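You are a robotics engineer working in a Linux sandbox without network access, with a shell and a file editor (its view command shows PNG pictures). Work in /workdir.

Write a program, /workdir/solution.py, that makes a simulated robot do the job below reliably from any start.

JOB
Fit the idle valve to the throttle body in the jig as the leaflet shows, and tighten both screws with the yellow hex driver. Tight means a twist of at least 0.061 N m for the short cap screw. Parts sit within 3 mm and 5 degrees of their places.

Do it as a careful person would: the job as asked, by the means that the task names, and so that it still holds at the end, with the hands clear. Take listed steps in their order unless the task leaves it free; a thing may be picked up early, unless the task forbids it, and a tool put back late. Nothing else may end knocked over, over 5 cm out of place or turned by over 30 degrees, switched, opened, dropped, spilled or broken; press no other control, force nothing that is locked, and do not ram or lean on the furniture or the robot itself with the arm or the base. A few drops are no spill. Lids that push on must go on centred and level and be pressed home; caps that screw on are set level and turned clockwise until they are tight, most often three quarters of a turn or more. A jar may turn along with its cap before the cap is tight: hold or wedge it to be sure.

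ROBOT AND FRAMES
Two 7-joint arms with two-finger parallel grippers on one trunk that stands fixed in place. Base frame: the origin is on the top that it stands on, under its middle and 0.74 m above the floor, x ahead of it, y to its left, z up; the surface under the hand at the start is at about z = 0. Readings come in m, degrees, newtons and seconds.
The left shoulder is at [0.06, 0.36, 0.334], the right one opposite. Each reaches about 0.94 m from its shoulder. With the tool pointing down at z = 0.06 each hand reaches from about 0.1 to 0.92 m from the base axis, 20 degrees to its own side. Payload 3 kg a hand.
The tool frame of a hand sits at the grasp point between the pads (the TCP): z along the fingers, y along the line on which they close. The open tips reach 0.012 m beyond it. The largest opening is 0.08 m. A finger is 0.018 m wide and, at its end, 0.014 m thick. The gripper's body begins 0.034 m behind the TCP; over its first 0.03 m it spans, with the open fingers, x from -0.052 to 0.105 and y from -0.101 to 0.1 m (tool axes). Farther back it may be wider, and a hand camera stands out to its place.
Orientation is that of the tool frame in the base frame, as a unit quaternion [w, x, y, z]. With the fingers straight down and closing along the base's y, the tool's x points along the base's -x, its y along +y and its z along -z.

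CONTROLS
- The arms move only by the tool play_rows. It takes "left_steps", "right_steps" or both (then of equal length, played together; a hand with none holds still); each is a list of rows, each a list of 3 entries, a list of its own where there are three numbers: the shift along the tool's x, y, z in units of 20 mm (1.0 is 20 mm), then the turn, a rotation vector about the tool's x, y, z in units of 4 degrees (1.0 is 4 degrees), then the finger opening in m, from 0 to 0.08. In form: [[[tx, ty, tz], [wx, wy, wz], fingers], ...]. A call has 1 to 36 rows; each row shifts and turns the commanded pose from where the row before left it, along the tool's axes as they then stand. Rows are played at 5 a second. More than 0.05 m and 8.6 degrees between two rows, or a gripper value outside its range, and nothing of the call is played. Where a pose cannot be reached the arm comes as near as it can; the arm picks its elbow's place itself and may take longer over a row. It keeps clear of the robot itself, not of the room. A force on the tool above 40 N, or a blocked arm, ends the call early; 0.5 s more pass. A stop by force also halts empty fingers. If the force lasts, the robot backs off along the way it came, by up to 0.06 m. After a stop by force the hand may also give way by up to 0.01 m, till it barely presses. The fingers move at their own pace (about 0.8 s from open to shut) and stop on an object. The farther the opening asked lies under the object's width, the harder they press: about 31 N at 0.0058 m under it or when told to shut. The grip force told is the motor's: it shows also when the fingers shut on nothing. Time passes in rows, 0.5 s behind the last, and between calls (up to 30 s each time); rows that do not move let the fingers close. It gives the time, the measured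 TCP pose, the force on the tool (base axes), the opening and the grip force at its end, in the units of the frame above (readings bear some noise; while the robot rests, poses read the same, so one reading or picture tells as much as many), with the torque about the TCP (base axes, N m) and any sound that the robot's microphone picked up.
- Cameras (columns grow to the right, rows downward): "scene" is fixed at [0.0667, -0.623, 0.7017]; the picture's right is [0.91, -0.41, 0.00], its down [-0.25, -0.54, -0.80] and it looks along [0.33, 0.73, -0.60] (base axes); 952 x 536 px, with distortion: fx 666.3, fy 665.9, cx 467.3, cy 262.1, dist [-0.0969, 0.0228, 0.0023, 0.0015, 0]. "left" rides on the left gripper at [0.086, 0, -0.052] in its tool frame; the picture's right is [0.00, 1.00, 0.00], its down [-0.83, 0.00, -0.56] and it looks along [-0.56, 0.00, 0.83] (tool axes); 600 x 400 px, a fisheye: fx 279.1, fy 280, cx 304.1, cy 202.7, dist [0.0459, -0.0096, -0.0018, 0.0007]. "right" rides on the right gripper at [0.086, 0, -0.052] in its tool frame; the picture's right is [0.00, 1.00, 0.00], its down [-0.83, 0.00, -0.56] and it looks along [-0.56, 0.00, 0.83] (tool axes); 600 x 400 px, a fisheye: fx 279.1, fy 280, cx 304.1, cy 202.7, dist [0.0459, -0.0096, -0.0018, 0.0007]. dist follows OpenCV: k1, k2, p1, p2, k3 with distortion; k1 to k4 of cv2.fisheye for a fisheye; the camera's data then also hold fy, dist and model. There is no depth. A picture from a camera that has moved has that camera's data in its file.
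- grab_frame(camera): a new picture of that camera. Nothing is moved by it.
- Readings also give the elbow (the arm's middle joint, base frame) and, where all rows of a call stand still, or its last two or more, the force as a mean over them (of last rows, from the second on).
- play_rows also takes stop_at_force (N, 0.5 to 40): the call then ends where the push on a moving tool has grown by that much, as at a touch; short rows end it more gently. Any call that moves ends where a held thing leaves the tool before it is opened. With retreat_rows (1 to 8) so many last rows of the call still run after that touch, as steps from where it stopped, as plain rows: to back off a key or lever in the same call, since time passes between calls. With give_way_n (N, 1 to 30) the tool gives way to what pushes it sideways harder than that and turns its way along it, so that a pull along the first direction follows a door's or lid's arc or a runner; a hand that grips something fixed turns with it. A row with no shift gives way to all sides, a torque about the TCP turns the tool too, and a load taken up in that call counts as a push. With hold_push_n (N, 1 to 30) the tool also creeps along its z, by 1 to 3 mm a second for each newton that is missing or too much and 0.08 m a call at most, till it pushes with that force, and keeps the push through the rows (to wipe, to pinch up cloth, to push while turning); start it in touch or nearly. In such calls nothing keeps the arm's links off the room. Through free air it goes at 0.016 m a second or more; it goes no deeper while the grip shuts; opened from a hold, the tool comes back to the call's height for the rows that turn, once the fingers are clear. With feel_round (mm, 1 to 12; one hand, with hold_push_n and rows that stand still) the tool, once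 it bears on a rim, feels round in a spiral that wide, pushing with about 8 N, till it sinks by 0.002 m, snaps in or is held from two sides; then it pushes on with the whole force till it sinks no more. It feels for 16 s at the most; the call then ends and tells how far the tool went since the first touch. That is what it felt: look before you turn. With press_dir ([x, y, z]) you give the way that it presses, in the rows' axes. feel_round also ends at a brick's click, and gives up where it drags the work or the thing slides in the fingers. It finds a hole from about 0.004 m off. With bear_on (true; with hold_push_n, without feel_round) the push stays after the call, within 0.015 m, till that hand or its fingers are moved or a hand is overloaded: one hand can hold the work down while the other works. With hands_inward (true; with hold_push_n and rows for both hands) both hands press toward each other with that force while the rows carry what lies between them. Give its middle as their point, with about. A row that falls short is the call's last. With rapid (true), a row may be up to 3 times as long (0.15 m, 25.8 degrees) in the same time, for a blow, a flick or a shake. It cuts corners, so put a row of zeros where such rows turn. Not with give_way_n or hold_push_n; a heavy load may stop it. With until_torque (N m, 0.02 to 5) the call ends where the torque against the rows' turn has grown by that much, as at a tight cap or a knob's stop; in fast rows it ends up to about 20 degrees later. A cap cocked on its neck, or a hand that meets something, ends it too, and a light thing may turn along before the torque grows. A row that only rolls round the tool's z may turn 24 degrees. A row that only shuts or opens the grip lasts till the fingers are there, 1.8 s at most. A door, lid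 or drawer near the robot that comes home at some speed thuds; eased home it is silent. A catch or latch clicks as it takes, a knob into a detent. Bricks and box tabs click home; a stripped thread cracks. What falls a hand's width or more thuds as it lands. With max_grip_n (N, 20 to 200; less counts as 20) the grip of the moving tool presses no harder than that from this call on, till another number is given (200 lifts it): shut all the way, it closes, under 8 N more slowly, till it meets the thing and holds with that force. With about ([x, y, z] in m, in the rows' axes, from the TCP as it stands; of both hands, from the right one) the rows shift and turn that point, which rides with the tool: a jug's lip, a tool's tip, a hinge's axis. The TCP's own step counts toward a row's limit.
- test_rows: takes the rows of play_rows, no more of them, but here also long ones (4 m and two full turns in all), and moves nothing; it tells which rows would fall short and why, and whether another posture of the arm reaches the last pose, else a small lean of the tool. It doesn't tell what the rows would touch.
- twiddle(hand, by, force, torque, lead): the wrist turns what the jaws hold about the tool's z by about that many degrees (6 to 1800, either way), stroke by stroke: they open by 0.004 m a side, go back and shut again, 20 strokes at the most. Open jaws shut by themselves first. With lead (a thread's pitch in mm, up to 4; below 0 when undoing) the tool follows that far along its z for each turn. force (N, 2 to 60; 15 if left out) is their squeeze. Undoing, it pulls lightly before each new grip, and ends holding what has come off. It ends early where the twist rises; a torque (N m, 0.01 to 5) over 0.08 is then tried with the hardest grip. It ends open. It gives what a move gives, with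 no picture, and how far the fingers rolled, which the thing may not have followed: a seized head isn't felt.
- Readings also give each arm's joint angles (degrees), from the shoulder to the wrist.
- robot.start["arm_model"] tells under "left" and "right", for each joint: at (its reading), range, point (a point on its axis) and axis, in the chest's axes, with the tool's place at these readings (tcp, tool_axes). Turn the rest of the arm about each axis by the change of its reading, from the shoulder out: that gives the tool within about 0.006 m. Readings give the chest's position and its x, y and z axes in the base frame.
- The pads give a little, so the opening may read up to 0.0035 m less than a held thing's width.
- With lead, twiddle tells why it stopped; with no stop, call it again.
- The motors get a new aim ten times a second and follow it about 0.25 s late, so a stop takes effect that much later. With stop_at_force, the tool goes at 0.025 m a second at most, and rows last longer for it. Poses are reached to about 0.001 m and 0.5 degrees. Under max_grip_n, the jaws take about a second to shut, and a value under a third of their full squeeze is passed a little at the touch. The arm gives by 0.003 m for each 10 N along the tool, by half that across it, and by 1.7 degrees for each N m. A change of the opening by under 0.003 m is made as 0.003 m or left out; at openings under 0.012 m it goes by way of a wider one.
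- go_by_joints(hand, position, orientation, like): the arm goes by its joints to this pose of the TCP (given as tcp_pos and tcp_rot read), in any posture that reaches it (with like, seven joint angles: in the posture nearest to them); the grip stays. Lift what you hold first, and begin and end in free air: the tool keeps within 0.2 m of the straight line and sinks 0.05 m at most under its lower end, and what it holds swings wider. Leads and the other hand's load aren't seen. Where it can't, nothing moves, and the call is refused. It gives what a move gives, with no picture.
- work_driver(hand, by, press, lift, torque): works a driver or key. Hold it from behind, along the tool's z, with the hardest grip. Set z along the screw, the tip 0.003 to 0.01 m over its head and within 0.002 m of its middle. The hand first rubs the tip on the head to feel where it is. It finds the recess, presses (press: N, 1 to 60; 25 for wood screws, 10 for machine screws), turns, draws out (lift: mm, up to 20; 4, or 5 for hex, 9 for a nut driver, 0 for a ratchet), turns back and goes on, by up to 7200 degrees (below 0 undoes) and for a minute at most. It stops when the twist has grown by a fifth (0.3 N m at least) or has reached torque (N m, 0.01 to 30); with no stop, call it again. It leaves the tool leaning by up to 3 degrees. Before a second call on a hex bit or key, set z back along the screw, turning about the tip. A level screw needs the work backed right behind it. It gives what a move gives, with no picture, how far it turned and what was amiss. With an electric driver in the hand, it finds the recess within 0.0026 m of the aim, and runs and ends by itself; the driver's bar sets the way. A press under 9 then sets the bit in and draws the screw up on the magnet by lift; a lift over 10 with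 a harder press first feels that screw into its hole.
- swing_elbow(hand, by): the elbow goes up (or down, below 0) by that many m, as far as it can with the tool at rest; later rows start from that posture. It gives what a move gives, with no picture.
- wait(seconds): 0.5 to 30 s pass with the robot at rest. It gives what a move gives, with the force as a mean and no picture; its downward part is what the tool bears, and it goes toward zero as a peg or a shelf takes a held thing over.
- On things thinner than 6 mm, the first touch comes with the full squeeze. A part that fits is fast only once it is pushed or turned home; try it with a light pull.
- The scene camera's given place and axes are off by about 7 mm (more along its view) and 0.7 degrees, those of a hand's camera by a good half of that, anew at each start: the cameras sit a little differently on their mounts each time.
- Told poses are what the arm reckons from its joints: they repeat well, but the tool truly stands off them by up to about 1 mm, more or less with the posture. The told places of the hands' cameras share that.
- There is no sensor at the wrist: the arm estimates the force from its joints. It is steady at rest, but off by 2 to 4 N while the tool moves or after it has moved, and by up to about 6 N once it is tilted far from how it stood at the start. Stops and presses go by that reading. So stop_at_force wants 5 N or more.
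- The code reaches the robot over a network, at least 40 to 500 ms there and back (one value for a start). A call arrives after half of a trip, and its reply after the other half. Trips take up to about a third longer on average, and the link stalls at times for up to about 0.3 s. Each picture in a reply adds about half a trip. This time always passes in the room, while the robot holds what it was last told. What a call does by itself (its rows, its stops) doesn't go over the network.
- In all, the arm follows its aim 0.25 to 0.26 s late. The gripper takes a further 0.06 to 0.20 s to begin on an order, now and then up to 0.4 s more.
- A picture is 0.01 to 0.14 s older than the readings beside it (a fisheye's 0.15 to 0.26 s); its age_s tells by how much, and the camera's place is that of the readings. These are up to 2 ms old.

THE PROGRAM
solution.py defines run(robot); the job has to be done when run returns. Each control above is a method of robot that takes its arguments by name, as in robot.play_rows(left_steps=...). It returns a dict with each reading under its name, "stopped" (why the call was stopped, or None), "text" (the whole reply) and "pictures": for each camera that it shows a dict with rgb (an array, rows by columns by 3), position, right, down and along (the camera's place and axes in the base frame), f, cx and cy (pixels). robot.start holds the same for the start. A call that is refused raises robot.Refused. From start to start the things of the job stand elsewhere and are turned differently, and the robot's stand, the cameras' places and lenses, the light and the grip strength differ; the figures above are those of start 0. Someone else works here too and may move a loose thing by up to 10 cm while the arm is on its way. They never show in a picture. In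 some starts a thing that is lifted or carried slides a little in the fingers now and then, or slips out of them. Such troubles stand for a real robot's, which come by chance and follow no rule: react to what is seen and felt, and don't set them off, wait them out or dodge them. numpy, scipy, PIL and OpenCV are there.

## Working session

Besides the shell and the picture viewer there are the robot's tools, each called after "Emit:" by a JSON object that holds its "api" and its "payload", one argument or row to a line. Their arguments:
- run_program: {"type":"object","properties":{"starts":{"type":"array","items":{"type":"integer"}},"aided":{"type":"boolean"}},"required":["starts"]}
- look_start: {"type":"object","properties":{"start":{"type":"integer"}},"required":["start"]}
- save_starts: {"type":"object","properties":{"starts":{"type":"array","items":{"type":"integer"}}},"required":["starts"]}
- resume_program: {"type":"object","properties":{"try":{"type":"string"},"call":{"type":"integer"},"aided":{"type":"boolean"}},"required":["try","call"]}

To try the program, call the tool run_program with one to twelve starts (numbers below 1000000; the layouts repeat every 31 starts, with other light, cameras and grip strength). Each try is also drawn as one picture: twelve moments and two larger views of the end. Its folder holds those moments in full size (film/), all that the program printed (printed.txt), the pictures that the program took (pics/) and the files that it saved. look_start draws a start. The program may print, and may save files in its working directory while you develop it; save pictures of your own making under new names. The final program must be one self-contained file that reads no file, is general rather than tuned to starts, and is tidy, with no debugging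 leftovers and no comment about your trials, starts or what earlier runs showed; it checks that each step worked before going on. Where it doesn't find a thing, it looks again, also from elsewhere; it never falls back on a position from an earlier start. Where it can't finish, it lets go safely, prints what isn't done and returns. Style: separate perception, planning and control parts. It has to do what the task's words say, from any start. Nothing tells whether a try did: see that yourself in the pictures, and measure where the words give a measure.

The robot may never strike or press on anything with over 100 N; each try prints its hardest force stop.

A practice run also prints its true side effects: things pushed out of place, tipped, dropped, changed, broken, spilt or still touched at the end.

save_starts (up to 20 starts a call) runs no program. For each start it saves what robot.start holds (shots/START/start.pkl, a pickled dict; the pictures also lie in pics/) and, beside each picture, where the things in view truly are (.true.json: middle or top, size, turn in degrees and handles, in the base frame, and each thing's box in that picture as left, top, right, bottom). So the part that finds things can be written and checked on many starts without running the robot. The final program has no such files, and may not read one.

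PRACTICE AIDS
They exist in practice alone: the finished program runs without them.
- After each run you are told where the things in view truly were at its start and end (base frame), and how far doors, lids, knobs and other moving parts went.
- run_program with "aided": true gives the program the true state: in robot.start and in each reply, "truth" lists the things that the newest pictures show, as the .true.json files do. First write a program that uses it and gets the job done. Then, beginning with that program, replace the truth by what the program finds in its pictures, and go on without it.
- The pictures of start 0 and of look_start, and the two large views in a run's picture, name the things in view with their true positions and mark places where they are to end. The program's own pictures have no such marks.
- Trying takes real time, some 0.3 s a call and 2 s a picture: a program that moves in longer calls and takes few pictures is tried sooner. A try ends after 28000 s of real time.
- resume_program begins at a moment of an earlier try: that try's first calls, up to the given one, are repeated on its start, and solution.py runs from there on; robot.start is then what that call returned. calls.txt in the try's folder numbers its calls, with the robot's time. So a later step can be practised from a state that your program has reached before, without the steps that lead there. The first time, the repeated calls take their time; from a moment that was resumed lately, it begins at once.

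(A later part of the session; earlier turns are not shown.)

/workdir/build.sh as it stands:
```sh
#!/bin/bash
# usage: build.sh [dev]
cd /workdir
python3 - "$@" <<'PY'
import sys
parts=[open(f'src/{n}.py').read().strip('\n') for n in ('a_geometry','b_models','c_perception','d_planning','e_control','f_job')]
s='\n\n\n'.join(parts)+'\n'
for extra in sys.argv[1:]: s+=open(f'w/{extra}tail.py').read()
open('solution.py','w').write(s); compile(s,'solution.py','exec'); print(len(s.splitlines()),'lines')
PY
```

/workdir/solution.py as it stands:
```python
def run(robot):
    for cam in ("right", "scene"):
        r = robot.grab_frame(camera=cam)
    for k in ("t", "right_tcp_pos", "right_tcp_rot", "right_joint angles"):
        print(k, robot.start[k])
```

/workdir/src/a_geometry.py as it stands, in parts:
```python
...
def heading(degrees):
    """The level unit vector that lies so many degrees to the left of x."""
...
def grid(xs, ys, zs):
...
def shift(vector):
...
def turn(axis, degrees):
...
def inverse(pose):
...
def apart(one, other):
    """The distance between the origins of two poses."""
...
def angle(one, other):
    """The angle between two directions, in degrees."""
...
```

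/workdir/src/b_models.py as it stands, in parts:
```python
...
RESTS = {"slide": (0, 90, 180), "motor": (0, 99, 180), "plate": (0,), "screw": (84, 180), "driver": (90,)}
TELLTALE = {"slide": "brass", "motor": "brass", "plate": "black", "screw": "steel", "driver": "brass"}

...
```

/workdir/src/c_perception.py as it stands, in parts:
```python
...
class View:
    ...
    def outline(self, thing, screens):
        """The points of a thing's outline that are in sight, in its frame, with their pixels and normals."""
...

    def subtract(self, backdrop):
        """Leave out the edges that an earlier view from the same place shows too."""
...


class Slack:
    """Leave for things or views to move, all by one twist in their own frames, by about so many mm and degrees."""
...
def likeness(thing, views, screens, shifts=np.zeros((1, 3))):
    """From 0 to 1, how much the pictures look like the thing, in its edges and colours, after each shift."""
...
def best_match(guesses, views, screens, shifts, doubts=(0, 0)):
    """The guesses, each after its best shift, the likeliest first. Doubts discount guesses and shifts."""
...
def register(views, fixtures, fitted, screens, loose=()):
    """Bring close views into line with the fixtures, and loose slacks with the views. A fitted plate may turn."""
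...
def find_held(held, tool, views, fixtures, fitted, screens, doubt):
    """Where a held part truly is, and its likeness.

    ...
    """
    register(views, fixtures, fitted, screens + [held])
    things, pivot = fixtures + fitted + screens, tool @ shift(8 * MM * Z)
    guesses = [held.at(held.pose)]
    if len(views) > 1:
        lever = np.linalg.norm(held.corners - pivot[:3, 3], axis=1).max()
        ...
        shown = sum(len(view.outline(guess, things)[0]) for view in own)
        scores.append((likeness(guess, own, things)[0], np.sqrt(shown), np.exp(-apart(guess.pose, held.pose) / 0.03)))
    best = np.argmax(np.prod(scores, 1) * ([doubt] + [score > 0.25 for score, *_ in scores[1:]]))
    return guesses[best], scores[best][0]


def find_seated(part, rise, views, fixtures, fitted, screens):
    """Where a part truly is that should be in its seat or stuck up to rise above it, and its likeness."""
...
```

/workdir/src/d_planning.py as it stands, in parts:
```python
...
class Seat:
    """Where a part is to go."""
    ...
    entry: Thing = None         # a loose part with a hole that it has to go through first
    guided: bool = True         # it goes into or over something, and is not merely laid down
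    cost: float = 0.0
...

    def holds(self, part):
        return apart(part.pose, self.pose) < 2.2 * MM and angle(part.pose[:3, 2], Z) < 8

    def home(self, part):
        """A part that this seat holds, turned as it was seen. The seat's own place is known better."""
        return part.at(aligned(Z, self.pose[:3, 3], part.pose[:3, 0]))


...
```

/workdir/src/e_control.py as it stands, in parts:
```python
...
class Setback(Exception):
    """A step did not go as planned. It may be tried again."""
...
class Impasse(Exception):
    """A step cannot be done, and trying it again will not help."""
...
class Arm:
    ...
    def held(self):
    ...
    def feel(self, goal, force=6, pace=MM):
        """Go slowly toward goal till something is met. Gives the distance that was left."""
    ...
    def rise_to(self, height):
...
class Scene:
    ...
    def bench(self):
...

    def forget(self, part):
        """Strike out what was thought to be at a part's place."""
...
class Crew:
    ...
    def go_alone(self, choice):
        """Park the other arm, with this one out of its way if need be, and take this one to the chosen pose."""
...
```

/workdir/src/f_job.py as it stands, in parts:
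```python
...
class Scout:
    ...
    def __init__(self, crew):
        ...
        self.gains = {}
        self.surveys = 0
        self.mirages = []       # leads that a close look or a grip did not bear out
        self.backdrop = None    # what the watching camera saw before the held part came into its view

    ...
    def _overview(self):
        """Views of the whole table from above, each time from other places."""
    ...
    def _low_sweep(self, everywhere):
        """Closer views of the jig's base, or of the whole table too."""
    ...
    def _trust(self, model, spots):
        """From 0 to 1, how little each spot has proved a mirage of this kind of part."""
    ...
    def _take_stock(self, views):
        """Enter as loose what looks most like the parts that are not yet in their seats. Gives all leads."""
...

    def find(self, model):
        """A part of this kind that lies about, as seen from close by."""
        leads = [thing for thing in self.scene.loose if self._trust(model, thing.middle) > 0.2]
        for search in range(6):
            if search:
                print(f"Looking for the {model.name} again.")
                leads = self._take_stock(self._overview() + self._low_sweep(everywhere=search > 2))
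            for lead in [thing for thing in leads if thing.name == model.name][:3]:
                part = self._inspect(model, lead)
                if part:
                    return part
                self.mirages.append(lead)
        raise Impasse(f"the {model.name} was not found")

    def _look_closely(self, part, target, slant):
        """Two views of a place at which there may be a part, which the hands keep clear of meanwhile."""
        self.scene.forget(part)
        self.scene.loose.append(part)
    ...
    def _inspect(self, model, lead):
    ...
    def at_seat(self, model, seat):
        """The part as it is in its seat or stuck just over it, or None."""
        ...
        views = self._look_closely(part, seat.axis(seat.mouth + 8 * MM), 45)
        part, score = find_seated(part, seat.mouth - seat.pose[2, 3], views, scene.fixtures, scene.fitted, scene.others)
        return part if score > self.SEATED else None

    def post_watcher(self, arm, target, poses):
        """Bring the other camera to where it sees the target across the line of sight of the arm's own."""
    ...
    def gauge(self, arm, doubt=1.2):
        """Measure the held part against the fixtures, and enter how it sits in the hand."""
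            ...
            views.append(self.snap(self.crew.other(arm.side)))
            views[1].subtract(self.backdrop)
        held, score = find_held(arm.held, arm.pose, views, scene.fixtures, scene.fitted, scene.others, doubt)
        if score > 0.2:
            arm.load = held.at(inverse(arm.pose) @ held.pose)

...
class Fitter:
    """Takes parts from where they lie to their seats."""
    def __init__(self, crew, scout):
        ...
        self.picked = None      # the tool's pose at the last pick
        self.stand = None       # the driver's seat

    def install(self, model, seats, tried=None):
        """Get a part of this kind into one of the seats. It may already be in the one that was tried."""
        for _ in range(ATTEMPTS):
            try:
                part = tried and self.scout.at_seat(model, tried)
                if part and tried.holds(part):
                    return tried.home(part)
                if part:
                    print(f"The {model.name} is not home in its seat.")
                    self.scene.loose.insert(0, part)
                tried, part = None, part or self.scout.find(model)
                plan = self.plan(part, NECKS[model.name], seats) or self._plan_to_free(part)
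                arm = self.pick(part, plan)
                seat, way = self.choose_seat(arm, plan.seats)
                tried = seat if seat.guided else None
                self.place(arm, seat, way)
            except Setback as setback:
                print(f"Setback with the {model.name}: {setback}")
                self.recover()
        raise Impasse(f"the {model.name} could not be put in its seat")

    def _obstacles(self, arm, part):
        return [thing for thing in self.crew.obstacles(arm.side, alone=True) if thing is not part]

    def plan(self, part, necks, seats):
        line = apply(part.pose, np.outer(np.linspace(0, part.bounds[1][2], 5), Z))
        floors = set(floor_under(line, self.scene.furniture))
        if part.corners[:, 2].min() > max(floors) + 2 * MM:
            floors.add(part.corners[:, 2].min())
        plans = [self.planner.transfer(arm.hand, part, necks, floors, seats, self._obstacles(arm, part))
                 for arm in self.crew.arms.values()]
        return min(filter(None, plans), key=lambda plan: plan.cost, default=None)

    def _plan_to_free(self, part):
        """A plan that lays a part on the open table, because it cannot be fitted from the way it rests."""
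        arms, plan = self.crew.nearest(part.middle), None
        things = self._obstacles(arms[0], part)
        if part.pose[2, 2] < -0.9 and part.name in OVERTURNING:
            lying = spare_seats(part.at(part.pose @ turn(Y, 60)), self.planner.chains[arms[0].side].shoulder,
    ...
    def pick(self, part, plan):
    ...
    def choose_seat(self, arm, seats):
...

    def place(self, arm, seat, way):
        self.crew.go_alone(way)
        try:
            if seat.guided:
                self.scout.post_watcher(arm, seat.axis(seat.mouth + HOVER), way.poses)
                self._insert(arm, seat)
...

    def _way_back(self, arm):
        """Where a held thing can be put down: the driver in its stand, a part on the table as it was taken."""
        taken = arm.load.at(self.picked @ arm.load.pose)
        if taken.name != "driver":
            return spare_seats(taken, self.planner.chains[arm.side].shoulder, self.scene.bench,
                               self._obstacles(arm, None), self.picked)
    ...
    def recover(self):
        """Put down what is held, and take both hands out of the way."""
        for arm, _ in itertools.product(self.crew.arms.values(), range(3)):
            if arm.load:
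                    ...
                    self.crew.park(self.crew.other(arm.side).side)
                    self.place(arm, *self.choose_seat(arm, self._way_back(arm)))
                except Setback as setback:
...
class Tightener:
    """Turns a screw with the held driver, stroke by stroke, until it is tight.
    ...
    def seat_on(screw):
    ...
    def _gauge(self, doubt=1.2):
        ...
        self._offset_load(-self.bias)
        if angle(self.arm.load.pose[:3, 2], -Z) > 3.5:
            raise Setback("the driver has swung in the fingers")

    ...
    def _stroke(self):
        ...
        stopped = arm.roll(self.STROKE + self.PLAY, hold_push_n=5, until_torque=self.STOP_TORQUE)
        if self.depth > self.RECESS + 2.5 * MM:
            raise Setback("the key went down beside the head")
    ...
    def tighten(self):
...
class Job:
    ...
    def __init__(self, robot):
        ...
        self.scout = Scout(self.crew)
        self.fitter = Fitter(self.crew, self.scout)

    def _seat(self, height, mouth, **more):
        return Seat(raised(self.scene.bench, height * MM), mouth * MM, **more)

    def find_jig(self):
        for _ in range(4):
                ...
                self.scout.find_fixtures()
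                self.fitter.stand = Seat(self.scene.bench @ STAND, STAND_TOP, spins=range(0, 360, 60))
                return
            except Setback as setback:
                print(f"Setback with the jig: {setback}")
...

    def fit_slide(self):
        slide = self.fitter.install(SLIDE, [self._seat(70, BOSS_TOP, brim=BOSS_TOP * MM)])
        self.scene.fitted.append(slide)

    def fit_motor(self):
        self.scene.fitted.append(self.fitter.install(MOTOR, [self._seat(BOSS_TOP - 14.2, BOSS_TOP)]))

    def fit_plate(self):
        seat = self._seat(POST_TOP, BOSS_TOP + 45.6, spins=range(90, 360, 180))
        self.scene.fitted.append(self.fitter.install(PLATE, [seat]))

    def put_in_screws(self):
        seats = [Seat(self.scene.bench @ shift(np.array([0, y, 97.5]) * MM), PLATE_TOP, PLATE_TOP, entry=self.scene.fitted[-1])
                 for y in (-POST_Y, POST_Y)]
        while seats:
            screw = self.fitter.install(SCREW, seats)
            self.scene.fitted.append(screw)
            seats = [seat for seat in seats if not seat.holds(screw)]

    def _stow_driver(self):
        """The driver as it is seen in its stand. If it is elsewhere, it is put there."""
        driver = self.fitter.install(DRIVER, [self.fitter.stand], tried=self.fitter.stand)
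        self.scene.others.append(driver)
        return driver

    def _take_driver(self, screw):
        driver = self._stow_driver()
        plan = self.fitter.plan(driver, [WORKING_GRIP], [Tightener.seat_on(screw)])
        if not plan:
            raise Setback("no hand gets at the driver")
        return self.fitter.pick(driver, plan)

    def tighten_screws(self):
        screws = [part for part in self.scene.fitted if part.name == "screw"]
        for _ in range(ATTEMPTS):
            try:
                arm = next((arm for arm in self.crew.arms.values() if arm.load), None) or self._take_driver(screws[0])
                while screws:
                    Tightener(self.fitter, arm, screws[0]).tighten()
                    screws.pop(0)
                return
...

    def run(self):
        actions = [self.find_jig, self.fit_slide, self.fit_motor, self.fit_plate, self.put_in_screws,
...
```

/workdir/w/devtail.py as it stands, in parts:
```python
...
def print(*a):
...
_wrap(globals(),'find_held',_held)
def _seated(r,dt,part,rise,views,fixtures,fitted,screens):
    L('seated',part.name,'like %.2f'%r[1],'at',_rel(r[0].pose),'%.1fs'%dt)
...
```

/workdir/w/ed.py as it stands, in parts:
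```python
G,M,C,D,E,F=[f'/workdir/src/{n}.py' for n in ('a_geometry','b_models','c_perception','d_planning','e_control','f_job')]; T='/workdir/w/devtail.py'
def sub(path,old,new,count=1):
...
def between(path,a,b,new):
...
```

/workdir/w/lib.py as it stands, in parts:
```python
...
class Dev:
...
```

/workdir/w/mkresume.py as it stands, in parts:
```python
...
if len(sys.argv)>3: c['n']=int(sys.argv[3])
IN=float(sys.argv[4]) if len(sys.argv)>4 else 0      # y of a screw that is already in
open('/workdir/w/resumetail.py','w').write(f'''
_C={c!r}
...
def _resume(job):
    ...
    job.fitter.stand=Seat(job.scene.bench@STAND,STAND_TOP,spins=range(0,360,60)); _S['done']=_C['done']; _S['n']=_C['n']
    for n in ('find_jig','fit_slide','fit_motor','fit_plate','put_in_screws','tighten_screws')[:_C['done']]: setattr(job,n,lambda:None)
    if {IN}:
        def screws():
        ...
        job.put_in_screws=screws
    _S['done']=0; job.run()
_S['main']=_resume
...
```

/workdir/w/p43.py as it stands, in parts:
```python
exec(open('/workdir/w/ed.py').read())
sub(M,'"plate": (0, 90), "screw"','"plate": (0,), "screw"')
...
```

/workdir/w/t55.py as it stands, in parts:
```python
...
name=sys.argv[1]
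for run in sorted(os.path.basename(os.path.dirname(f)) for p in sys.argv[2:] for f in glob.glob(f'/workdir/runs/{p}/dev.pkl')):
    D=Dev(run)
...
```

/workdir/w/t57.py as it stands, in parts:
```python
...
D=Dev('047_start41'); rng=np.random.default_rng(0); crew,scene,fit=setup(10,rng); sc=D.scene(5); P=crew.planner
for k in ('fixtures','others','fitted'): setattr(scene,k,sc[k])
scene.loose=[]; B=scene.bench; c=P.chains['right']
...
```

```bash
cd /workdir; ./build.sh dev; grep -n "fell short" runs/047_start41/log.txt | head -2; awk '/fell short/{f=1} f' runs/047_start41/log.txt | grep -v "examine\|hole \|  move\|travel\|  raised" | cut -c1-175 | head -42; grep -B8 -m1 "fell short" runs/047_start41/log.txt | cut -c1-190
```

```text
2486 lines
700:[c976 t1780 r1857]   raised the right hand fell short of its aim
701:[c977 t1781 r1858]   raised the right hand fell short of its aim
[c977 t1781 r1858] PRINT Setback with the driver: the right hand fell short of its aim
[c980 t1787 r1863] seat [  40. -260.    4.] ax[ 0.   0.  57.3] x90 cost 1.3 0s
[c982 t1790 r1866] STOP go_by_joints stopped (right hand): the held thing left the tool; the commanded pose is now the measured one
[c982 t1790 r1866] PRINT Setback in putting it down: it slipped out of the fingers
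[c989 t1800 r1875] seated driver like 0.00 at [  40.56 -262.21    6.01] ax[ 0.4 -0.1 57.3] x89 0.5s
[c989 t1800 r1875] PRINT Looking for the driver again.
[c1017 t1842 r1913] stock [('driver', [627.0, -755.0, 14.0])] 6s
[c1022 t1855 r1923] inspect driver [ 324.08 -588.52   14.  ] ax[-40.   41.    0.4] x-136 10s
[c1022 t1855 r1924] plan driver ('right', 'cost 4.6', 'open 43', 'grip', array([-110.41,    0.  ,   42.19]), 'lean -70', 'tilt 20', 'pickcost 1.9') 1s
[c1023 t1860 r1926]   grip 43.0 -> 43.0 0.1
[c1025 t1867 r1929]   feel left 0.4  tcp [ 241.44 -503.95   57.02] ax[ 13.4 -14.  -53.9] x134 err[-0.11  0.02  0.37] F[ 1.2 -1.6  0.7] gap 43.0
[c1026 t1867 r1930] last look [-2.39  2.24 -0.  ] like 0.76
[c1028 t1870 r1932]   feel left 0.3  tcp [ 239.64 -502.45   28.92] ax[ 13.4 -14.  -53.9] x134 err[-0.22 -0.07  0.28] F[ 1.1 -0.8  0.9] gap 43.0
[c1029 t1873 r1932]   feel left -0.1  tcp [ 239.44 -502.55   16.52] ax[ 13.4 -14.  -53.9] x134 err[-0.44 -0.15 -0.14] F[ 0.3 -0.2  0.9] gap 43.0
[c1030 t1874 r1933]   grip 0.0 -> 29.8 42.8
[c1033 t1878 r1936] seat [  40. -260.    4.] ax[-0.  -0.  57.3] x-30 cost 2.3 0s
[c1036 t1894 r1954]   feel left 0.0  held [  39.82 -259.83   62.53] ax[-0.  -0.1 57.3] x-30 err[-0.23 -0.06  0.01] F[ 2.1 -0.8 -0.1] gap 29.8
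[c1037 t1894 r1956] held driver like 0.28 views 1 at [  39.62 -260.13   62.3 ] ax[ 0.1  0.  57.3] x-30 change [-0.03 -0.36 -0.23 -0.19 -0.01  0.17] 0.3s
[c1039 t1897 r1957]   feel left -0.3  held [  39.15 -259.85   53.21] ax[ 0.2 -0.1 57.3] x-30 err[-0.41  0.01 -0.27] F[ 2.1 -0.5  0.9] gap 29.8
[c1040 t1898 r1958]   feel left 50.9 STOPPED held [  39.25 -259.85   53.21] ax[ 0.2 -0.1 57.3] x-30 err[-0.31  0.01  0.  ] F[ 2.2 -0.6  1. ] gap 29.8
[c1042 t1900 r1959]   feel left 0.5  held [  39.27 -260.14   54.8 ] ax[ 0.  -0.  57.3] x-30 err[-0.61 -0.18 -0.42] F[ 2.  -0.5 -0.5] gap 29.8
[c1043 t1902 r1960]   feel left 50.7 STOPPED held [  38.95 -260.05   53.11] ax[ 0.2 -0.1 57.3] x-30 err[-0.61 -0.18  0.  ] F[ 1.8 -0.1  1. ] gap 29.8
[c1046 t1905 r1962]   feel left -0.1  held [  39.02 -260.12   62.8 ] ax[ 0.1  0.  57.3] x-30 err[-0.84 -0.04  0.34] F[ 2.8 -0.8 -2.1] gap 29.8
[c1047 t1905 r1963] held driver like 0.39 views 1 at [  38.21 -259.77   61.65] ax[ 0.1 -0.3 57.3] x-30 change [-0.88 -0.09 -1.15  0.29  0.17  0.05] 0.2s
[c1049 t1907 r1965]   feel left -0.2  held [  40.27 -259.86   53.34] ax[-0.2 -0.  57.3] x-30 err[-0.14  0.03 -0.17] F[ 2.  -0.4 -0.7] gap 29.8
[c1050 t1909 r1966]   feel left 50.2 STOPPED held [  40.27 -260.26   52.34] ax[-0.2 -0.  57.3] x-30 err[-0.14 -0.37  0.  ] F[2.  0.  0.3] gap 29.8
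[c1052 t1911 r1967]   feel left 0.0  held [  41.47 -259.76   53.84] ax[-0.2 -0.  57.3] x-30 err[-0.04  0.19 -0.46] F[ 1.4  0.1 -0.8] gap 29.8
[c1053 t1913 r1969]   feel left 49.6 STOPPED held [  41.47 -259.76   52.04] ax[-0.2 -0.  57.3] x-30 err[-0.04  0.19  0.  ] F[1.9 0.  0.6] gap 29.8
[c1055 t1914 r1970]   feel left -0.2  held [  40.77 -258.86   53.94] ax[-0.2 -0.  57.3] x-30 err[-0.23  0.09 -0.1 ] F[ 2.2  0.2 -0.4] gap 29.8
[c1056 t1916 r1971]   feel left 50.0 STOPPED held [  40.77 -259.16   52.14] ax[-0.2 -0.  57.3] x-30 err[-0.23 -0.21  0.  ] F[2.1 0.6 1.3] gap 29.8
[c1058 t1918 r1972]   feel left -0.0  held [  39.87 -258.46   53.74] ax[-0.2 -0.  57.3] x-30 err[-0.01  0.53 -0.4 ] F[1.9 0.1 0. ] gap 29.8
[c1059 t1920 r1973]   feel left 49.8 STOPPED held [  39.87 -258.66   52.24] ax[-0.2 -0.  57.3] x-30 err[-0.01  0.33  0.  ] F[2.1 0.6 1.8] gap 29.8
[c1061 t1922 r1974]   feel left 0.5  held [  39.17 -259.26   53.64] ax[-0.2 -0.  57.3] x-30 err[-0.16  0.68 -0.63] F[2.5 0.3 0.1] gap 29.8
[c1062 t1923 r1975]   feel left 49.5 STOPPED held [  39.07 -259.56   52.14] ax[-0.2 -0.  57.3] x-30 err[-0.26  0.38  0.  ] F[ 1.7 -0.1  1.5] gap 29.8
[c1064 t1925 r1977]   feel left 0.5  held [  39.87 -260.26   53.84] ax[-0.2 -0.  57.3] x-30 err[-0.06  0.6  -0.26] F[ 1.9  0.  -0.3] gap 29.8
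[c1065 t1927 r1978]   feel left 50.1 STOPPED held [  39.77 -260.06   52.34] ax[-0.2 -0.  57.3] x-30 err[-0.16  0.8   0.  ] F[1.9 0.2 1. ] gap 29.8
[c1067 t1929 r1979]   feel left 1.0  held [  39.97 -260.36   53.94] ax[-0.2 -0.  57.3] x-30 err[-0.96  0.5  -0.42] F[ 2.4 -0.2 -0.5] gap 29.8
[c1068 t1930 r1980]   feel left 49.9 STOPPED held [  40.27 -260.66   52.34] ax[-0.2 -0.  57.3] x-30 err[-0.66  0.2   0.  ] F[ 2.4 -0.2  1.1] gap 29.8
[c1071 t1933 r1982]   feel left -0.9  held [  39.87 -259.26   62.14] ax[-0.2 -0.  57.3] x-30 err[-0.61  0.62 -0.42] F[ 1.9 -0.8 -1. ] gap 29.8
[c1072 t1933 r1983] held driver like 0.36 views 1 at [  39.86 -259.4    62.33] ax[-0.2  0.1 57.3] x-30 change [ 0.07 -0.12  0.2  -0.1  -0.09 -0.25] 0.3s
[c1074 t1936 r1985]   feel left 0.1  held [  40.26 -259.2    53.63] ax[-0.2  0.1 57.3] x-30 err[-0.22  0.95  0.11] F[ 0.8 -0.2  0.1] gap 29.8
[c1075 t1938 r1986]   feel left 50.2 STOPPED held [  40.16 -259.1    52.13] ax[-0.2  0.1 57.3] x-30 err[-0.32  1.05  0.  ] F[0.7 0.1 1. ] gap 29.8
[c963 t1759 r1829]    travel right [ 360. -201.  290.] cost 1.0 [ 18. -36.  10. 159.   7.  57. -98.] off 1 2.1s
[c964 t1761 r1830]   roll 76 False held [ -0.15  24.07 165.72] ax[-0.  -0.3 57.3] x45 err[-0.19 -0.58  0.2 ] F[ 0.6 -1.5 -1.6] gap 25.8 tw 0.18 J7 -32
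[c967 t1768 r1837]    travel left [ 370. -108.   97.] cost 3.1 [ 30.  30.  13. 125.  86.  55.  -2.] off 1 4.8s
[c970 t1771 r1841]   feel left 12.4 STOPPED held [  0.45  23.74 142.72] ax[-0.1 -0.1 57.3] x44 err[ 0.31 -0.68  0.  ] F[ 0.8 -0.2  0.3] gap 25.8
[c972 t1771 r1844] held driver like 0.14 views 2 at [ -0.42  23.18 142.46] ax[ 0.3 -0.2 57.3] x44 change [-1.02  0.2  -0.25  0.27  0.17  0.06] 1.3s
[c973 t1775 r1849]   roll -180 False held [ -0.03  23.66 142.62] ax[ 0.   0.3 57.3] x-136 err[ 0.01  0.12 -0.1 ] F[-0.8 -2.1 -0.6] gap 25.8 tw 0.04 J7 -190
[c975 t1775 r1852] held driver like 0.11 views 2 at [  0.06  22.56 142.38] ax[-0.1 -0.3 57.3] x-136 change [ 0.69  0.86 -0.24 -0.28  0.45 -0.08] 1.3s
[c975 t1775 r1852] lined up bias [ 0.  0. -0.] load [  0.   -0.  124.5] screw [ 0.  24.1 97.5] ax[ 0.   0.  57.3] x-90
[c976 t1780 r1857]   raised the right hand fell short of its aim
```

```bash
cd /workdir && grep -B14 -m1 "beside the head" runs/047_start78/log.txt | cut -c1-200; grep -h "seated screw" runs/04[3-7]*/log.txt | awk '{print $7}' | sort | uniq -c | tr '\n' ' '; echo; grep -h "seated plate" runs/04[3-7]*/log.txt | awk '{print $7, $(NF-1)}' | tr '\n' ';'
```

```text
[c403 t906 r1114]   move held [  1.31 -22.79 116.88] ax[ 0.4 -0.1 57.3] x-169 err[0.51 0.49 2.3 ] F[-0.6  0.1  6.6] gap 26.8
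[c404 t910 r1117]   move held [  0.21 -23.68 115.37] ax[ 0.8  0.1 57.3] x-179 err[0.11 0.19 0.8 ] F[-0.6 -0.5  4.1] gap 26.8
[c404 t910 r1117] entered yaw 50 nudge [0. 0. 0.] top 116.6 depth 1.5 9s
[c405 t914 r1122]   roll 244 False held [ -0.15 -23.87 114.98] ax[ 0.2  0.8 57.3] x-64 err[-0.06  0.39  0.  ] F[-1.7 -1.3  6.8] gap 26.8 tw 0.09 J7 78
[c406 t915 r1124]   move held [  1.09 -23.29 120.17] ax[-0.3  0.5 57.3] x-60 err[ 0.24  0.39 -1.8 ] F[-0.7 -0.1 -1.7] gap 26.8
[c407 t919 r1127]   roll -241 False held [  0.66 -23.42 120.28] ax[ 0.4  0.2 57.3] x-180 err[-0.18  0.7  -1.7 ] F[ 0.3 -0.1 -0.1] gap 26.8 tw 0.06 J7 -141
[c408 t921 r1129]   move held [  0.46 -23.57 115.18] ax[ 0.6  0.3 57.3] x-179 err[ 0.13  0.7  -0.5 ] F[-0.8 -1.2  2.8] gap 26.8
[c408 t921 r1129] entered yaw 50 nudge [0. 0. 0.] top 117.7 depth 2.8 2s
[c409 t925 r1134]   roll 244 False held [ -0.02 -23.86 114.78] ax[ 0.1  0.7 57.3] x-63 err[-0.04  0.11  0.  ] F[-0.8 -1.   3.5] gap 26.8 tw 0.09 J7 78
[c410 t927 r1136]   move held [  1.11 -23.41 120.58] ax[-0.2  0.2 57.3] x-60 err[ 0.46 -0.49 -1.2 ] F[-0.3 -1.1 -0.4] gap 26.8
[c411 t931 r1139]   roll -241 False held [  0.56 -23.37 120.78] ax[ 0.4  0.1 57.3] x-180 err[-0.26  0.42 -1.  ] F[-0.7 -0.1 -0.7] gap 26.8 tw -0.04 J7 -141
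[c412 t933 r1142]   move held [  0.26 -23.62 115.07] ax[ 0.6  0.2 57.3] x-179 err[-0.06  0.42 -0.4 ] F[-1.2 -1.4  1.7] gap 26.8
[c412 t933 r1142] entered yaw 50 nudge [0. 0. 0.] top 117.5 depth 2.7 2s
[c413 t937 r1147]   roll 244 False held [  0.02 -24.38 112.18] ax[ 0.5  0.6 57.3] x-64 err[ 0.77 -0.58  0.  ] F[-3.1 -1.3  3.1] gap 26.8 tw 0.06 J7 78
[c413 t937 r1147]   raised the key went down beside the head
      1 0.07       1 0.10       1 0.26       2 0.44       1 0.46       1 0.47       2 0.50       5 0.52       2 0.53       4 0.54       6 0.55       2 0.56       3 0.57       1 0.58       4 0.60       5 0.61       1 0.65 
0.61 x-91;0.62 x-91;0.59 x-90;0.62 x91;0.61 x-91;0.57 x89;0.66 x91;0.59 x90;0.59 x91;0.66 x-90;0.03 x90;0.03 x-89;0.02 x91;0.58 x90;0.64 x90;0.59 x-90;0.56 x91;0.66 x-90;0.60 x-91;0.63 x90;0.63 x91;0.66 x90;
```

```bash
cd /workdir && awk '/^\[c(9[3-6][0-9]) /' runs/047_start41/log.txt | grep -v "examine\|hole \|  move\|travel\|  raised\|  feel" | cut -c1-160 | tail -12; grep -B30 -m1 "beside the head" runs/047_start78/log.txt | head -16 | cut -c1-170; cd w; python3 - <<'EOF'
import cv2,glob,numpy as np
R='/workdir/runs/047_start41/'
a=[cv2.imread(glob.glob(R+p)[0]) for p in ('d0972_*','d1037_*','d1047_*')]
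cv2.imwrite('a.jpg',cv2.resize(np.hstack(a),None,fx=1.25,fy=1.25))
EOF
```

```text
[c930 t1695 r1786] held driver like 0.50 views 2 at [  38.86 -259.56   63.11] ax[ 0.2 -0.7 57.3] x90 change [ 0.16  0.9   0.3   0.15 -0.61 -0.1 ] 1.0s
[c935 t1712 r1801]   grip 35.8 -> 35.8 0.1
[c950 t1737 r1816] seated driver like 0.70 at [  40.08 -260.29    5.2 ] ax[ 0.1 -0.  57.3] x90 0.4s
[c950 t1737 r1816] plan driver ('right', 'cost 3.2', 'open 39', 'grip', array([ -0. ,   0. , 124.5]), 'lean -0', 'tilt 0', 'pickcost 1.9') 0s
[c951 t1739 r1817]   grip 39.0 -> 38.9 0.2
[c954 t1745 r1820] last look [ 1.46 -0.17  0.  ] like 0.74
[c958 t1751 r1823]   grip 0.0 -> 26.8 43.5
[c961 t1756 r1827] seat [  0.    24.1  118.34] ax[ 0.   0.  57.3] x120 cost 1.0 0s
[c964 t1761 r1830]   roll 76 False held [ -0.15  24.07 165.72] ax[-0.  -0.3 57.3] x45 err[-0.19 -0.58  0.2 ] F[ 0.6 -1.5 -1.6] gap 25.8 tw 0.18 J7 -32
[c389 t863 r1069]   move held [  1.81 -22.8  117.87] ax[ 0.4  0.6 57.3] x-129 err[1.2 1.3 3.3] F[-1.4 -0.5 11.8] gap 26.8
[c390 t866 r1072]   move held [  1.27 -23.16 117.97] ax[ 0.6  0.5 57.3] x-129 err[1.1 0.6 3.4] F[-1.9 -0.5 12.2] gap 26.8
[c391 t869 r1075]   move held [  0.33 -23.67 116.78] ax[ 0.8  0.6 57.3] x-139 err[0.57 0.43 2.2 ] F[-2.8 -1.2 11.5] gap 26.8
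[c392 t873 r1079]   move held [  0.56 -23.73 116.58] ax[ 0.9  0.2 57.3] x-179 err[0.76 0.37 2.  ] F[-1.6 -1.3  8.2] gap 26.8
[c393 t877 r1083]   move held [  0.71 -23.31 116.67] ax[ 0.7  0.4 57.3] x-149 err[0.52 0.64 2.1 ] F[-2.4 -1.5 10.8] gap 26.8
[c394 t880 r1086]   move held [  1.39 -23.58 114.77] ax[ 0.6  0.3 57.3] x-169 err[0.96 0.55 0.2 ] F[-0.1 -2.2  5.6] gap 26.8
[c394 t880 r1086] entered yaw 40 nudge [0. 0. 0.] top 116.6 depth 2.1 19s
[c395 t884 r1091]   roll 244 False held [  0.01 -23.88 114.48] ax[ 0.3  0.8 57.3] x-53 err[0.57 0.44 0.  ] F[-2.5  0.7  4.6] gap 26.8 tw 0.14 J7 68
[c396 t886 r1093]   move held [  1.11 -23.44 120.27] ax[-0.2  0.6 57.3] x-50 err[ 0.57  0.34 -1.2 ] F[ 0.1  1.  -1.3] gap 26.8
[c397 t889 r1096]   roll -241 False held [  1.19 -23.52 119.78] ax[ 0.3  0.  57.3] x-170 err[ 0.07  0.07 -1.7 ] F[-0.6 -0.6 -0.3] gap 26.8 tw 0.00 J7 -150
[c398 t892 r1098]   move held [  0.39 -23.46 114.27] ax[ 0.5  0.  57.3] x-169 err[-0.21  0.07 -0.9 ] F[-0.9 -0.4  1.2] gap 26.8
[c398 t892 r1098] entered yaw 40 nudge [0. 0. 0.] top 117.2 depth 3.2 2s
[c399 t896 r1103]   roll 244 False held [ -0.19 -23.72 113.88] ax[ 0.3  0.6 57.3] x-53 err[ 0.4  -0.04  0.  ] F[-1.9 -1.1  5.1] gap 26.8 tw 0.03 J7 68
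[c400 t898 r1105]   move held [  1.31 -23.54 119.87] ax[-0.2  0.6 57.3] x-50 err[ 0.8   0.16 -1.  ] F[ 0.4 -0.5 -0.3] gap 26.8
[c401 t901 r1108]   roll -241 False held [  1.04 -24.04 119.68] ax[ 0.4  0.  57.3] x-170 err[ 0.21 -0.51 -1.2 ] F[ 0.2 -0.3 -1.1] gap 26.8 tw 0.01 J7 -150
[c402 t904 r1111]   move held [  1.54 -23.13 116.88] ax[ 0.4  0.  57.3] x-169 err[0.71 0.39 2.3 ] F[-0.3 -0.2  6.9] gap 26.8
```

View /workdir/w/a.jpg

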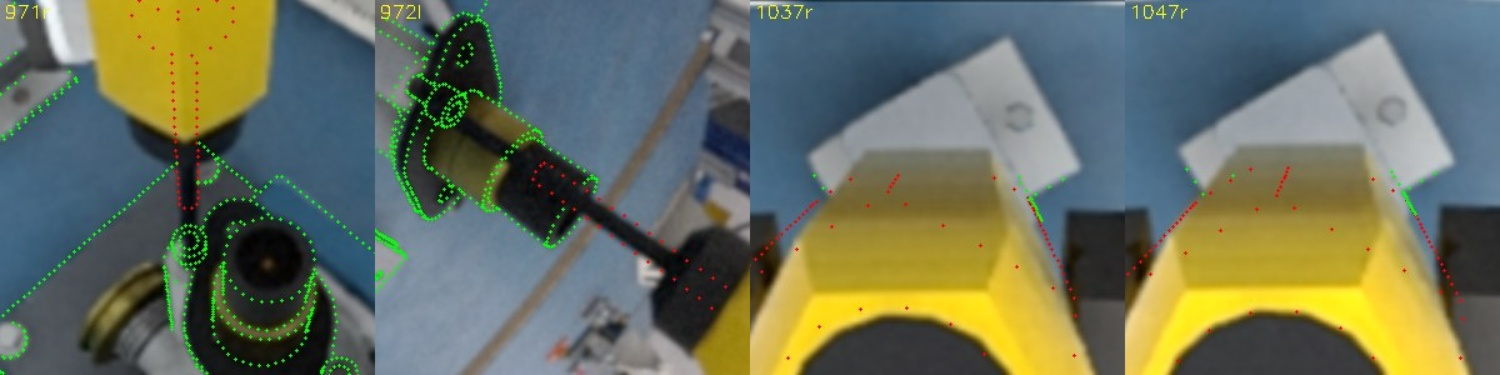

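```bash
cd /workdir; awk '/felt head/{f=1} /beside the head/{exit} f' runs/047_start78/log.txt | grep -v "roll -\|  move held.*F.*-[0-9].[0-9]\] gap" | sed 's/ax\[[^]]*\]//; s/ r[0-9]*\]/]/; s/gap 26.8//' | cut -c1-125 | head -24; grep -c "Setback with the driver" runs/04[3-7]*/log.txt | grep -v ":0"
```

```text
[c311 t658] felt head 118.3
[c312 t661]   move held [  1.08  24.86 118.48]  x-129 err[1.02 0.62 2.2 ] F[-0.4 -1.1  4.5] 
[c313 t664]   move held [ -0.18  24.07 116.08]  x-129 err[ 0.32 -0.18 -0.2 ] F[-0.8 -1.4  0.6] 
[c313 t664] entered yaw 0 nudge [0. 0. 0.] top 118.3 depth 2.5 7s
[c314 t668]   roll 244 False held [  0.27  24.03 114.89]  x-13 err[0.28 0.67 0.  ] F[-1.  -2.6  4.1]  tw 0.00 J7 36
[c317 t676]   move held [  1.18  25.06 117.78]  x-129 err[1.12 0.85 2.2 ] F[-1.2 -1.   8.9] 
[c318 t678]   move held [  0.38  24.56 114.98]  x-129 err[ 0.32  0.35 -0.6 ] F[-0.4 -0.3  0.7] 
[c318 t678] entered yaw 0 nudge [0. 0. 0.] top 117.6 depth 2.9 6s
[c319 t683]   roll 244 False held [  0.15  24.   114.49]  x-13 err[0.38 0.4  0.  ] F[-2.  -0.2  4.2]  tw 0.10 J7 37
[c322 t690]   move held [  0.08  24.56 114.48]  x-129 err[-0.04  0.29 -0.7 ] F[ 0.  -0.5  0.8] 
[c322 t690] entered yaw 0 nudge [0. 0. 0.] top 117.2 depth 3.0 3s
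[c323 t694]   roll 244 False held [  0.04  23.93 113.79]  x-13 err[ 0.92 -0.05  0.  ] F[-2.4 -1.5  5.2]  tw -0.12 J7 38
[c326 t702]   move held [  1.47  24.68 116.88]  x-128 err[1.46 0.22 2.4 ] F[-1.6 -0.7  7.7] 
[c327 t705]   move held [  1.47  24.78 116.88]  x-128 err[1.46 0.32 2.4 ] F[-1.  -0.9  7.1] 
[c328 t708]   move held [ -0.3   24.53 115.58]  x-138 err[ 0.24 -0.04  1.1 ] F[-2.5 -1.   5.8] 
[c328 t708] entered yaw 10 nudge [0. 0. 0.] top 116.5 depth 1.2 9s
[c329 t712]   roll 244 False held [  0.1   24.03 115.49]  x-23 err[0.53 0.05 0.  ] F[-0.9 -1.2  3.3]  tw 0.02 J7 47
[c332 t719]   move held [ -0.09  24.39 115.28]  x-139 err[0.74 0.49 2.1 ] F[-1.5 -1.6 10.5] 
[c333 t722]   move held [  0.01  24.69 115.28]  x-139 err[0.84 0.79 2.1 ] F[-1.7 -2.1 10.1] 
[c334 t725]   move held [  0.39  24.91 115.28]  x-148 err[1.01 0.81 2.1 ] F[-0.4 -2.5  9.5] 
[c335 t729]   move held [  0.45  25.28 115.18]  x-129 err[0.68 0.96 2.  ] F[-1.5 -2.   7.6] 
[c336 t733]   move held [  0.77  24.78 115.18]  x-158 err[1.17 0.53 2.  ] F[-0.7 -2.2  8.5] 
[c337 t736]   move held [  1.09  24.56 113.38]  x-178 err[1.29 0.26 0.2 ] F[-0.2 -0.9  5.2] 
[c337 t736] entered yaw 50 nudge [0. 0. 0.] top 115.2 depth 2.1 22s
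runs/047_start41/log.txt:9
runs/047_start78/log.txt:1
```

```bash
cd /workdir/w && cp -r ../src ../w/src_047 && cat > e.py <<'EOF'
exec(open('/workdir/w/ed.py').read())
# ---- models / perception
sub(M,'''TELLTALE = {''','''SPINS = {"plate": range(-88, 89, 4), "driver": range(-28, 29, 7)}     # in which a seated part looks different
TELLTALE = {''')
sub(C,'''    things, pivot = fixtures + fitted + screens, tool @ shift(8 * MM * Z)
    guesses = [held.at(held.pose)]
''','''    things, pivot, length = fixtures + fitted + screens, tool @ shift(8 * MM * Z), held.bounds[1][2]
    guesses = [held.at(held.pose)]
    if held.name == "driver":
        guesses += best_match([held], views, things, -np.outer(np.arange(0, 0.3 * length, MM), held.pose[:3, 2]))
''')
sub(C,'''        scores.append((likeness(guess, own, things)[0], np.sqrt(shown), np.exp(-apart(guess.pose, held.pose) / 0.03)))
''','''        nearness = np.exp(-apart(guess.pose, held.pose) / max(0.03, length / 2))
        scores.append((likeness(guess, own, things)[0], np.sqrt(shown), nearness))
''')
between(C,'def find_seated(',None,'''def find_seated(part, heights, views, fixtures, fitted, screens):
    """Where a part truly is that should be in its seat, or between two heights over it, and its likeness."""
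    register(views, fixtures, fitted, screens + [part])
    shifts = grid(np.arange(-2, 3) * MM, np.arange(-2, 3) * MM, np.arange(*heights, MM))
    spins = np.array(SPINS.get(part.name, [0]))
    part = best_match([part.at(part.pose @ turn(Z, spin)) for spin in spins], views, fixtures + fitted + screens, shifts,
                      (np.abs(spins) / 300, np.linalg.norm(shifts, axis=1) / 0.1))[0]
    register(views, fixtures, fitted, screens, [Slack([part], 1.5, (1.5, 1.5, 4))])
    return part, likeness(part, views, fixtures + fitted + screens)[0]
''')
# ---- planning
sub(D,'''    guided: bool = True ''','''    sink: float = 0.0           # how much deeper the part may be driven
    guided: bool = True ''')
between(D,'    def holds(self, part):','    def home(','''    def holds(self, part):
        miss = part.pose[:3, 3] - self.pose[:3, 3]
        miss[2] -= np.clip(miss[2], -self.sink, 0)
        turned = min(angle(way * part.pose[:3, 0], self.pose[:3, 0]) for way in (1, -1))
        return np.linalg.norm(miss) < 2.2 * MM and angle(part.pose[:3, 2], Z) < 8 and (part.name != "plate" or turned < 5)

''')
# ---- control
sub(E,'''    def forget(self, part):''','''    def enter(self, part):
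        """Enter a part that is in its seat."""
        self.forget(part)
        (self.others if part.name == "driver" else self.fitted).append(part)

    def seated(self, name, point):
        """The part of this name whose seat is nearest to a point."""
        return min((thing for thing in self.others + self.fitted if thing.name == name),
                   key=lambda thing: np.linalg.norm(thing.middle - point))

    def forget(self, part):''')
# ---- job
sub(F,'''        self.surveys = 0
''','''        self.surveys = 0
        self.misses = 0         # searches running that have found nothing
''')
between(F,'    def find(self, model):','    def _look_closely','''    def find(self, model):
        """A part of this kind that lies about, as seen from close by."""
        leads = [thing for thing in self.scene.loose if self._trust(model, thing.middle) > 0.2]
        for search in (False, True):
            if search:
                print(f"Looking for the {model.name} again.")
                leads = self._take_stock(self._overview() + self._low_sweep(everywhere=self.misses > 1))
            for lead in [thing for thing in leads if thing.name == model.name][:3]:
                part = self._inspect(model, lead)
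                if part:
                    self.misses = 0
                    return part
                self.mirages.append(lead)
        self.misses += 1
        raise (Setback if self.misses < 7 else Impasse)(f"the {model.name} was not found")

''')
sub(F,'''        part, score = find_seated(part, seat.mouth - seat.pose[2, 3], views, scene.fixtures, scene.fitted, scene.others)
''','''        heights = -seat.sink - MM, seat.mouth - seat.pose[2, 3]
        part, score = find_seated(part, heights, views, scene.fixtures, scene.fitted, scene.others)
''')
sub(F,'''            views[1].subtract(self.backdrop)
''','''            views[1].subtract(self.backdrop)
        elif not (views[0].outline(arm.held, [])[0][:, 2] < 0.02).any():
            return
''')
between(F,'''        self.stand = None       # the driver's seat''','    def _obstacles(self','''        self.stand = None       # the driver's seat
        self.used = []          # the seats in which there may be a part

    def install(self, model, seat):
        """See to it that a seat holds a part of this kind."""
        if not any(self.advance(model, [seat]) for _ in range(ATTEMPTS)):
            raise Impasse(f"the {model.name} could not be put in its seat")

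    def advance(self, model, seats):
        """Tell whether each of the seats is seen to hold its part. If not, take a part toward one of the others."""
        try:
            empty, stuck = self._review(model, seats)
            if not empty:
                return True
            part = stuck or self.scout.find(model)
            plan = self.plan(part, NECKS[model.name], empty) or self._plan_to_free(part)
            arm = self.pick(part, plan)
            if model is DRIVER and plan.seats is empty:
                self._show(arm)
            self.place(arm, *self.choose_seat(arm, plan.seats))
        except Setback as setback:
            print(f"Setback with the {model.name}: {setback}")
            self.recover()
        return False

    def _review(self, model, seats):
        """The seats that do not hold their part, and a part that is stuck at one of them, if there is one."""
        empty, stuck = [], None
        for seat in seats:
            part = any(apart(seat.pose, used.pose) < MM for used in self.used) and self.scout.at_seat(model, seat)
            if part and seat.holds(part):
                self.scene.enter(seat.home(part))
                continue
            empty.append(seat)
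            if part:
                print(f"The {model.name} is not home in its seat.")
                self.scene.loose.insert(0, part)
                stuck = part
        return empty, stuck

''')
sub(F,'''    def place(self, arm, seat, way):
        self.crew.go_alone(way)
        try:
            if seat.guided:
''','''    def _show(self, arm):
        """Measure the held driver beside the jig. At its stand the other camera may get no sight of it."""
        spots = [self.scene.bench @ shift(0.07 * heading(way) + 0.11 * Z) for way in (90, 180, 270)]
        seat, way = self.choose_seat(arm, [Seat(spot, spot[2, 3]) for spot in spots])
        self.crew.go_alone(way)
        self.scout.post_watcher(arm, seat.pose[:3, 3], way.poses)
        arm.feel(way.poses[1], force=8, pace=4 * MM)
        self.scout.gauge(arm, 1.0)
        arm.rise_to(way.poses[0][2, 3])

    def place(self, arm, seat, way):
        self.crew.go_alone(way)
        try:
            if seat.guided:
                self.used.append(seat)
''')
sub(F,'''    def _way_back(self, arm):''','''    def _way_back(self, arm, anywhere):''')
sub(F,'''        if taken.name != "driver":
''','''        if anywhere or taken.name != "driver":
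''')
sub(F,'''for arm, _ in itertools.product(self.crew.arms.values(), range(3)):''','''for arm, attempt in itertools.product(self.crew.arms.values(), range(5)):''')
sub(F,'self._way_back(arm)))','self._way_back(arm, anywhere=attempt > 2)))')
sub(F,'''        if angle(self.arm.load.pose[:3, 2], -Z) > 3.5:
            raise Setback("the driver has swung in the fingers")''','''        if angle(self.arm.load.pose[:3, 2], -Z) > 3.5 or self.arm.load.pose[2, 3] > (WORKING_GRIP.span[1] + 4) * MM:
            raise Setback("the driver has shifted in the fingers")''')
sub(F,'''        if self.depth > self.RECESS + 2.5 * MM:''','''        if self.depth > self.RECESS + 2.5 * MM and arm.held.pose[2, 3] < PLATE_TOP + 1.5 * MM:''')
sub(F,'''        self.fitter = Fitter(self.crew, self.scout)

''','''        self.fitter = Fitter(self.crew, self.scout)
        self.posts = [-POST_Y, POST_Y]      # whose screws are not yet tight

''')
between(F,'    def _seat(self, height','    def find_jig','''    def _over_bore(self, height, aside=0):
        return self.scene.bench @ shift(np.array([0, aside, height]) * MM)

''')
sub(F,'''spins=range(0, 360, 60))
                return''','''spins=range(0, 360, 60))
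                self.fitter.used.append(self.fitter.stand)
                return''')
between(F,'    def fit_slide(self):','    def run(self):','''    def fit_slide(self):
        self.fitter.install(SLIDE, Seat(self._over_bore(70), BOSS_TOP * MM, brim=BOSS_TOP * MM))

    def fit_motor(self):
        self.fitter.install(MOTOR, Seat(self._over_bore(BOSS_TOP - 14.2), BOSS_TOP * MM))

    def fit_plate(self):
        pose = self._over_bore(POST_TOP) @ turn(Z, 90)
        self.fitter.install(PLATE, Seat(pose, (BOSS_TOP + 45.6) * MM, spins=range(0, 360, 180)))

    def put_in_screws(self):
        """The plate and the screws lie loose as yet, so all of them are looked at again after each try."""
        for _ in range(2 * ATTEMPTS):
            plate = self.scene.seated("plate", self.scene.bench[:3, 3])
            seats = [Seat(self._over_bore(97.5, post), PLATE_TOP, PLATE_TOP, entry=plate, sink=5 * MM) for post in self.posts]
            if self.fitter.advance(SCREW, seats):
                return
            self.fit_plate()
        raise Impasse("the screws could not be put in")

    def _next_screw(self):
        return self.scene.seated("screw", self._over_bore(POST_TOP, self.posts[0])[:3, 3])

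    def _take_driver(self):
        self.fitter.install(DRIVER, self.fitter.stand)
        driver = self.scene.seated("driver", self.fitter.stand.pose[:3, 3])
        plan = self.fitter.plan(driver, [WORKING_GRIP], [Tightener.seat_on(self._next_screw())])
        if not plan:
            raise Setback("no hand gets at the driver")
        return self.fitter.pick(driver, plan)

    def tighten_screws(self):
        for _ in range(ATTEMPTS):
            try:
                arm = self._take_driver()
                while self.posts:
                    Tightener(self.fitter, arm, self._next_screw()).tighten()
                    self.posts.pop(0)
                return
            except Setback as setback:
                print(f"Setback with the driver: {setback}")
                self.put_driver_back()
                self.fit_plate()
                self.put_in_screws()
        raise Impasse("a screw could not be tightened")

    def put_driver_back(self):
        self.fitter.recover()
        self.fitter.install(DRIVER, self.fitter.stand)

''')
sub(T,"def _seated(r,dt,part,rise,","def _seated(r,dt,part,rise,")
s=open('/workdir/w/mkresume.py').read()
i=s.index("    if {IN}:"); j=s.index("    _S['done']=0; job.run()")
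s=s[:i]+"""    B=job.scene.bench; job.fitter.used=[job.fitter.stand]+[Seat(t.pose,0) for t in job.scene.fitted]+[Seat(job._over_bore(97.5,y*POST_Y),0) for y in {IN!r}]
    job.scene.others[1:]=[DRIVER.at(B@STAND)] if _C['done']<6 else []
    job.posts=job.posts*(_C['done']<6)
    exec(open('/workdir/w/hack.py').read() if 0 else {HACK!r},globals(),dict(job=job))
"""+s[j:]
s=s.replace("IN=float(sys.argv[4]) if len(sys.argv)>4 else 0      # y of a screw that is already in","IN=[int(x) for x in sys.argv[4].split(',') if x] if len(sys.argv)>4 else []      # y signs of screw seats that were used\nHACK=open(sys.argv[5]).read() if len(sys.argv)>5 else ''")
s=s.replace("open('/workdir/w/hack.py').read() if 0 else ","")
s=s.replace("for n in ('find_jig','fit_slide','fit_motor','fit_plate','put_in_screws','tighten_screws')[:_C['done']]: setattr(job,n,lambda:None)","for n in ('find_jig','fit_slide','fit_motor','fit_plate','put_in_screws','tighten_screws')[:_C['done']]: setattr(job,n,lambda n=n:delattr(job,n))")
open('/workdir/w/mkresume.py','w').write(s)
EOF
python3 e.py && cat > t58.py <<'EOF'
# re-run find_seated / find_held on logged dumps
from lib import *
tag,name=sys.argv[1:3]
for run in sorted(os.path.basename(os.path.dirname(f)) for p in sys.argv[3:] for f in glob.glob(f'/workdir/runs/{p}/dev.pkl')):
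    D=Dev(run); B=D.scene(1)['fixtures'][0].pose
    for d in D.get(tag,name):
        th=d['things']; fx=th[:2]; ft=[t for t in th[2:] if t.name in('slide','motor','plate','screw')]; ot=[t for t in th[2:] if t.name in ('leaflet','driver')]; t0=time.time()
        if tag=='seated':
            p,s=find_seated(d['part'],{'plate':(-.001,.0417),'driver':(-.001,.046),'screw':(-.006,.012)}[name],d['views'],fx,ft,ot)
        else:
            if d['backdrop']: d['views'][1].subtract(d['backdrop'])
            p,s=find_held(d['held'],d['tool'],d['views'],fx,ft,ot,1.2)
        r=inverse(B)@p.pose; o=inverse(B)@d['found'].pose
        print(run[4:],d['n'],'%.2f'%s,(r[:3,3]*1000).round(1),'x%.0f'%np.degrees(np.arctan2(r[1,0],r[0,0])),'moved %.1f'%(apart(r,o)*1000),'%.1fs'%(time.time()-t0))
EOF
(python3 t58.py seated plate '047_start4*' 045_start61 > o1.txt 2>&1; python3 t58.py seated screw '047_start4[13]' >> o1.txt 2>&1 ) & python3 t58.py held driver 047_start41 > o2.txt 2>&1; wait; cut -c1-100 o1.txt | head -24; awk '{n++; if ($(NF-1)>0.6) print} END{print n}' o2.txt | head -20
```

```text
start61 268 0.03 [  2.6  -1.5 106.1] x93 moved 0.4 1.7s
start61 353 0.03 [  2.6  -1.5 106.2] x-87 moved 0.3 1.7s
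start61 712 0.02 [  2.5  -2.1 106.2] x93 moved 1.1 1.6s
start41 199 0.66 [  0.2  -0.2 104.9] x-90 moved 0.0 1.7s
start43 233 0.60 [  0.2  -0.1 104.8] x-91 moved 0.0 1.7s
start44 203 0.63 [  0.    0.2 104.2] x90 moved 0.0 1.7s
start49 187 0.63 [  0.8  -0.  104.5] x91 moved 0.0 1.6s
start41 249 0.60 [ 0.  24.2 98.2] x-90 moved 0.0 0.4s
start41 336 0.27 [ -2.5 -21.1 106.9] x120 moved 0.4 0.5s
start41 503 0.65 [ -0.  -24.4  98.2] x-60 moved 0.0 0.4s
start43 280 0.47 [-0.2 24.1 97.7] x-105 moved 0.0 0.4s
start43 426 0.61 [  0.2 -24.1  97.9] x-105 moved 0.0 0.4s
start41 660 0.56 [ -0.9  20.4 129.7] x-136 moved 2.9 1.8s
start41 972 0.59 [ -0.7  23.1 109.9] x44 moved 32.6 1.6s
start41 975 0.49 [  0.   22.2 112.6] x-137 moved 29.8 1.7s
35
```

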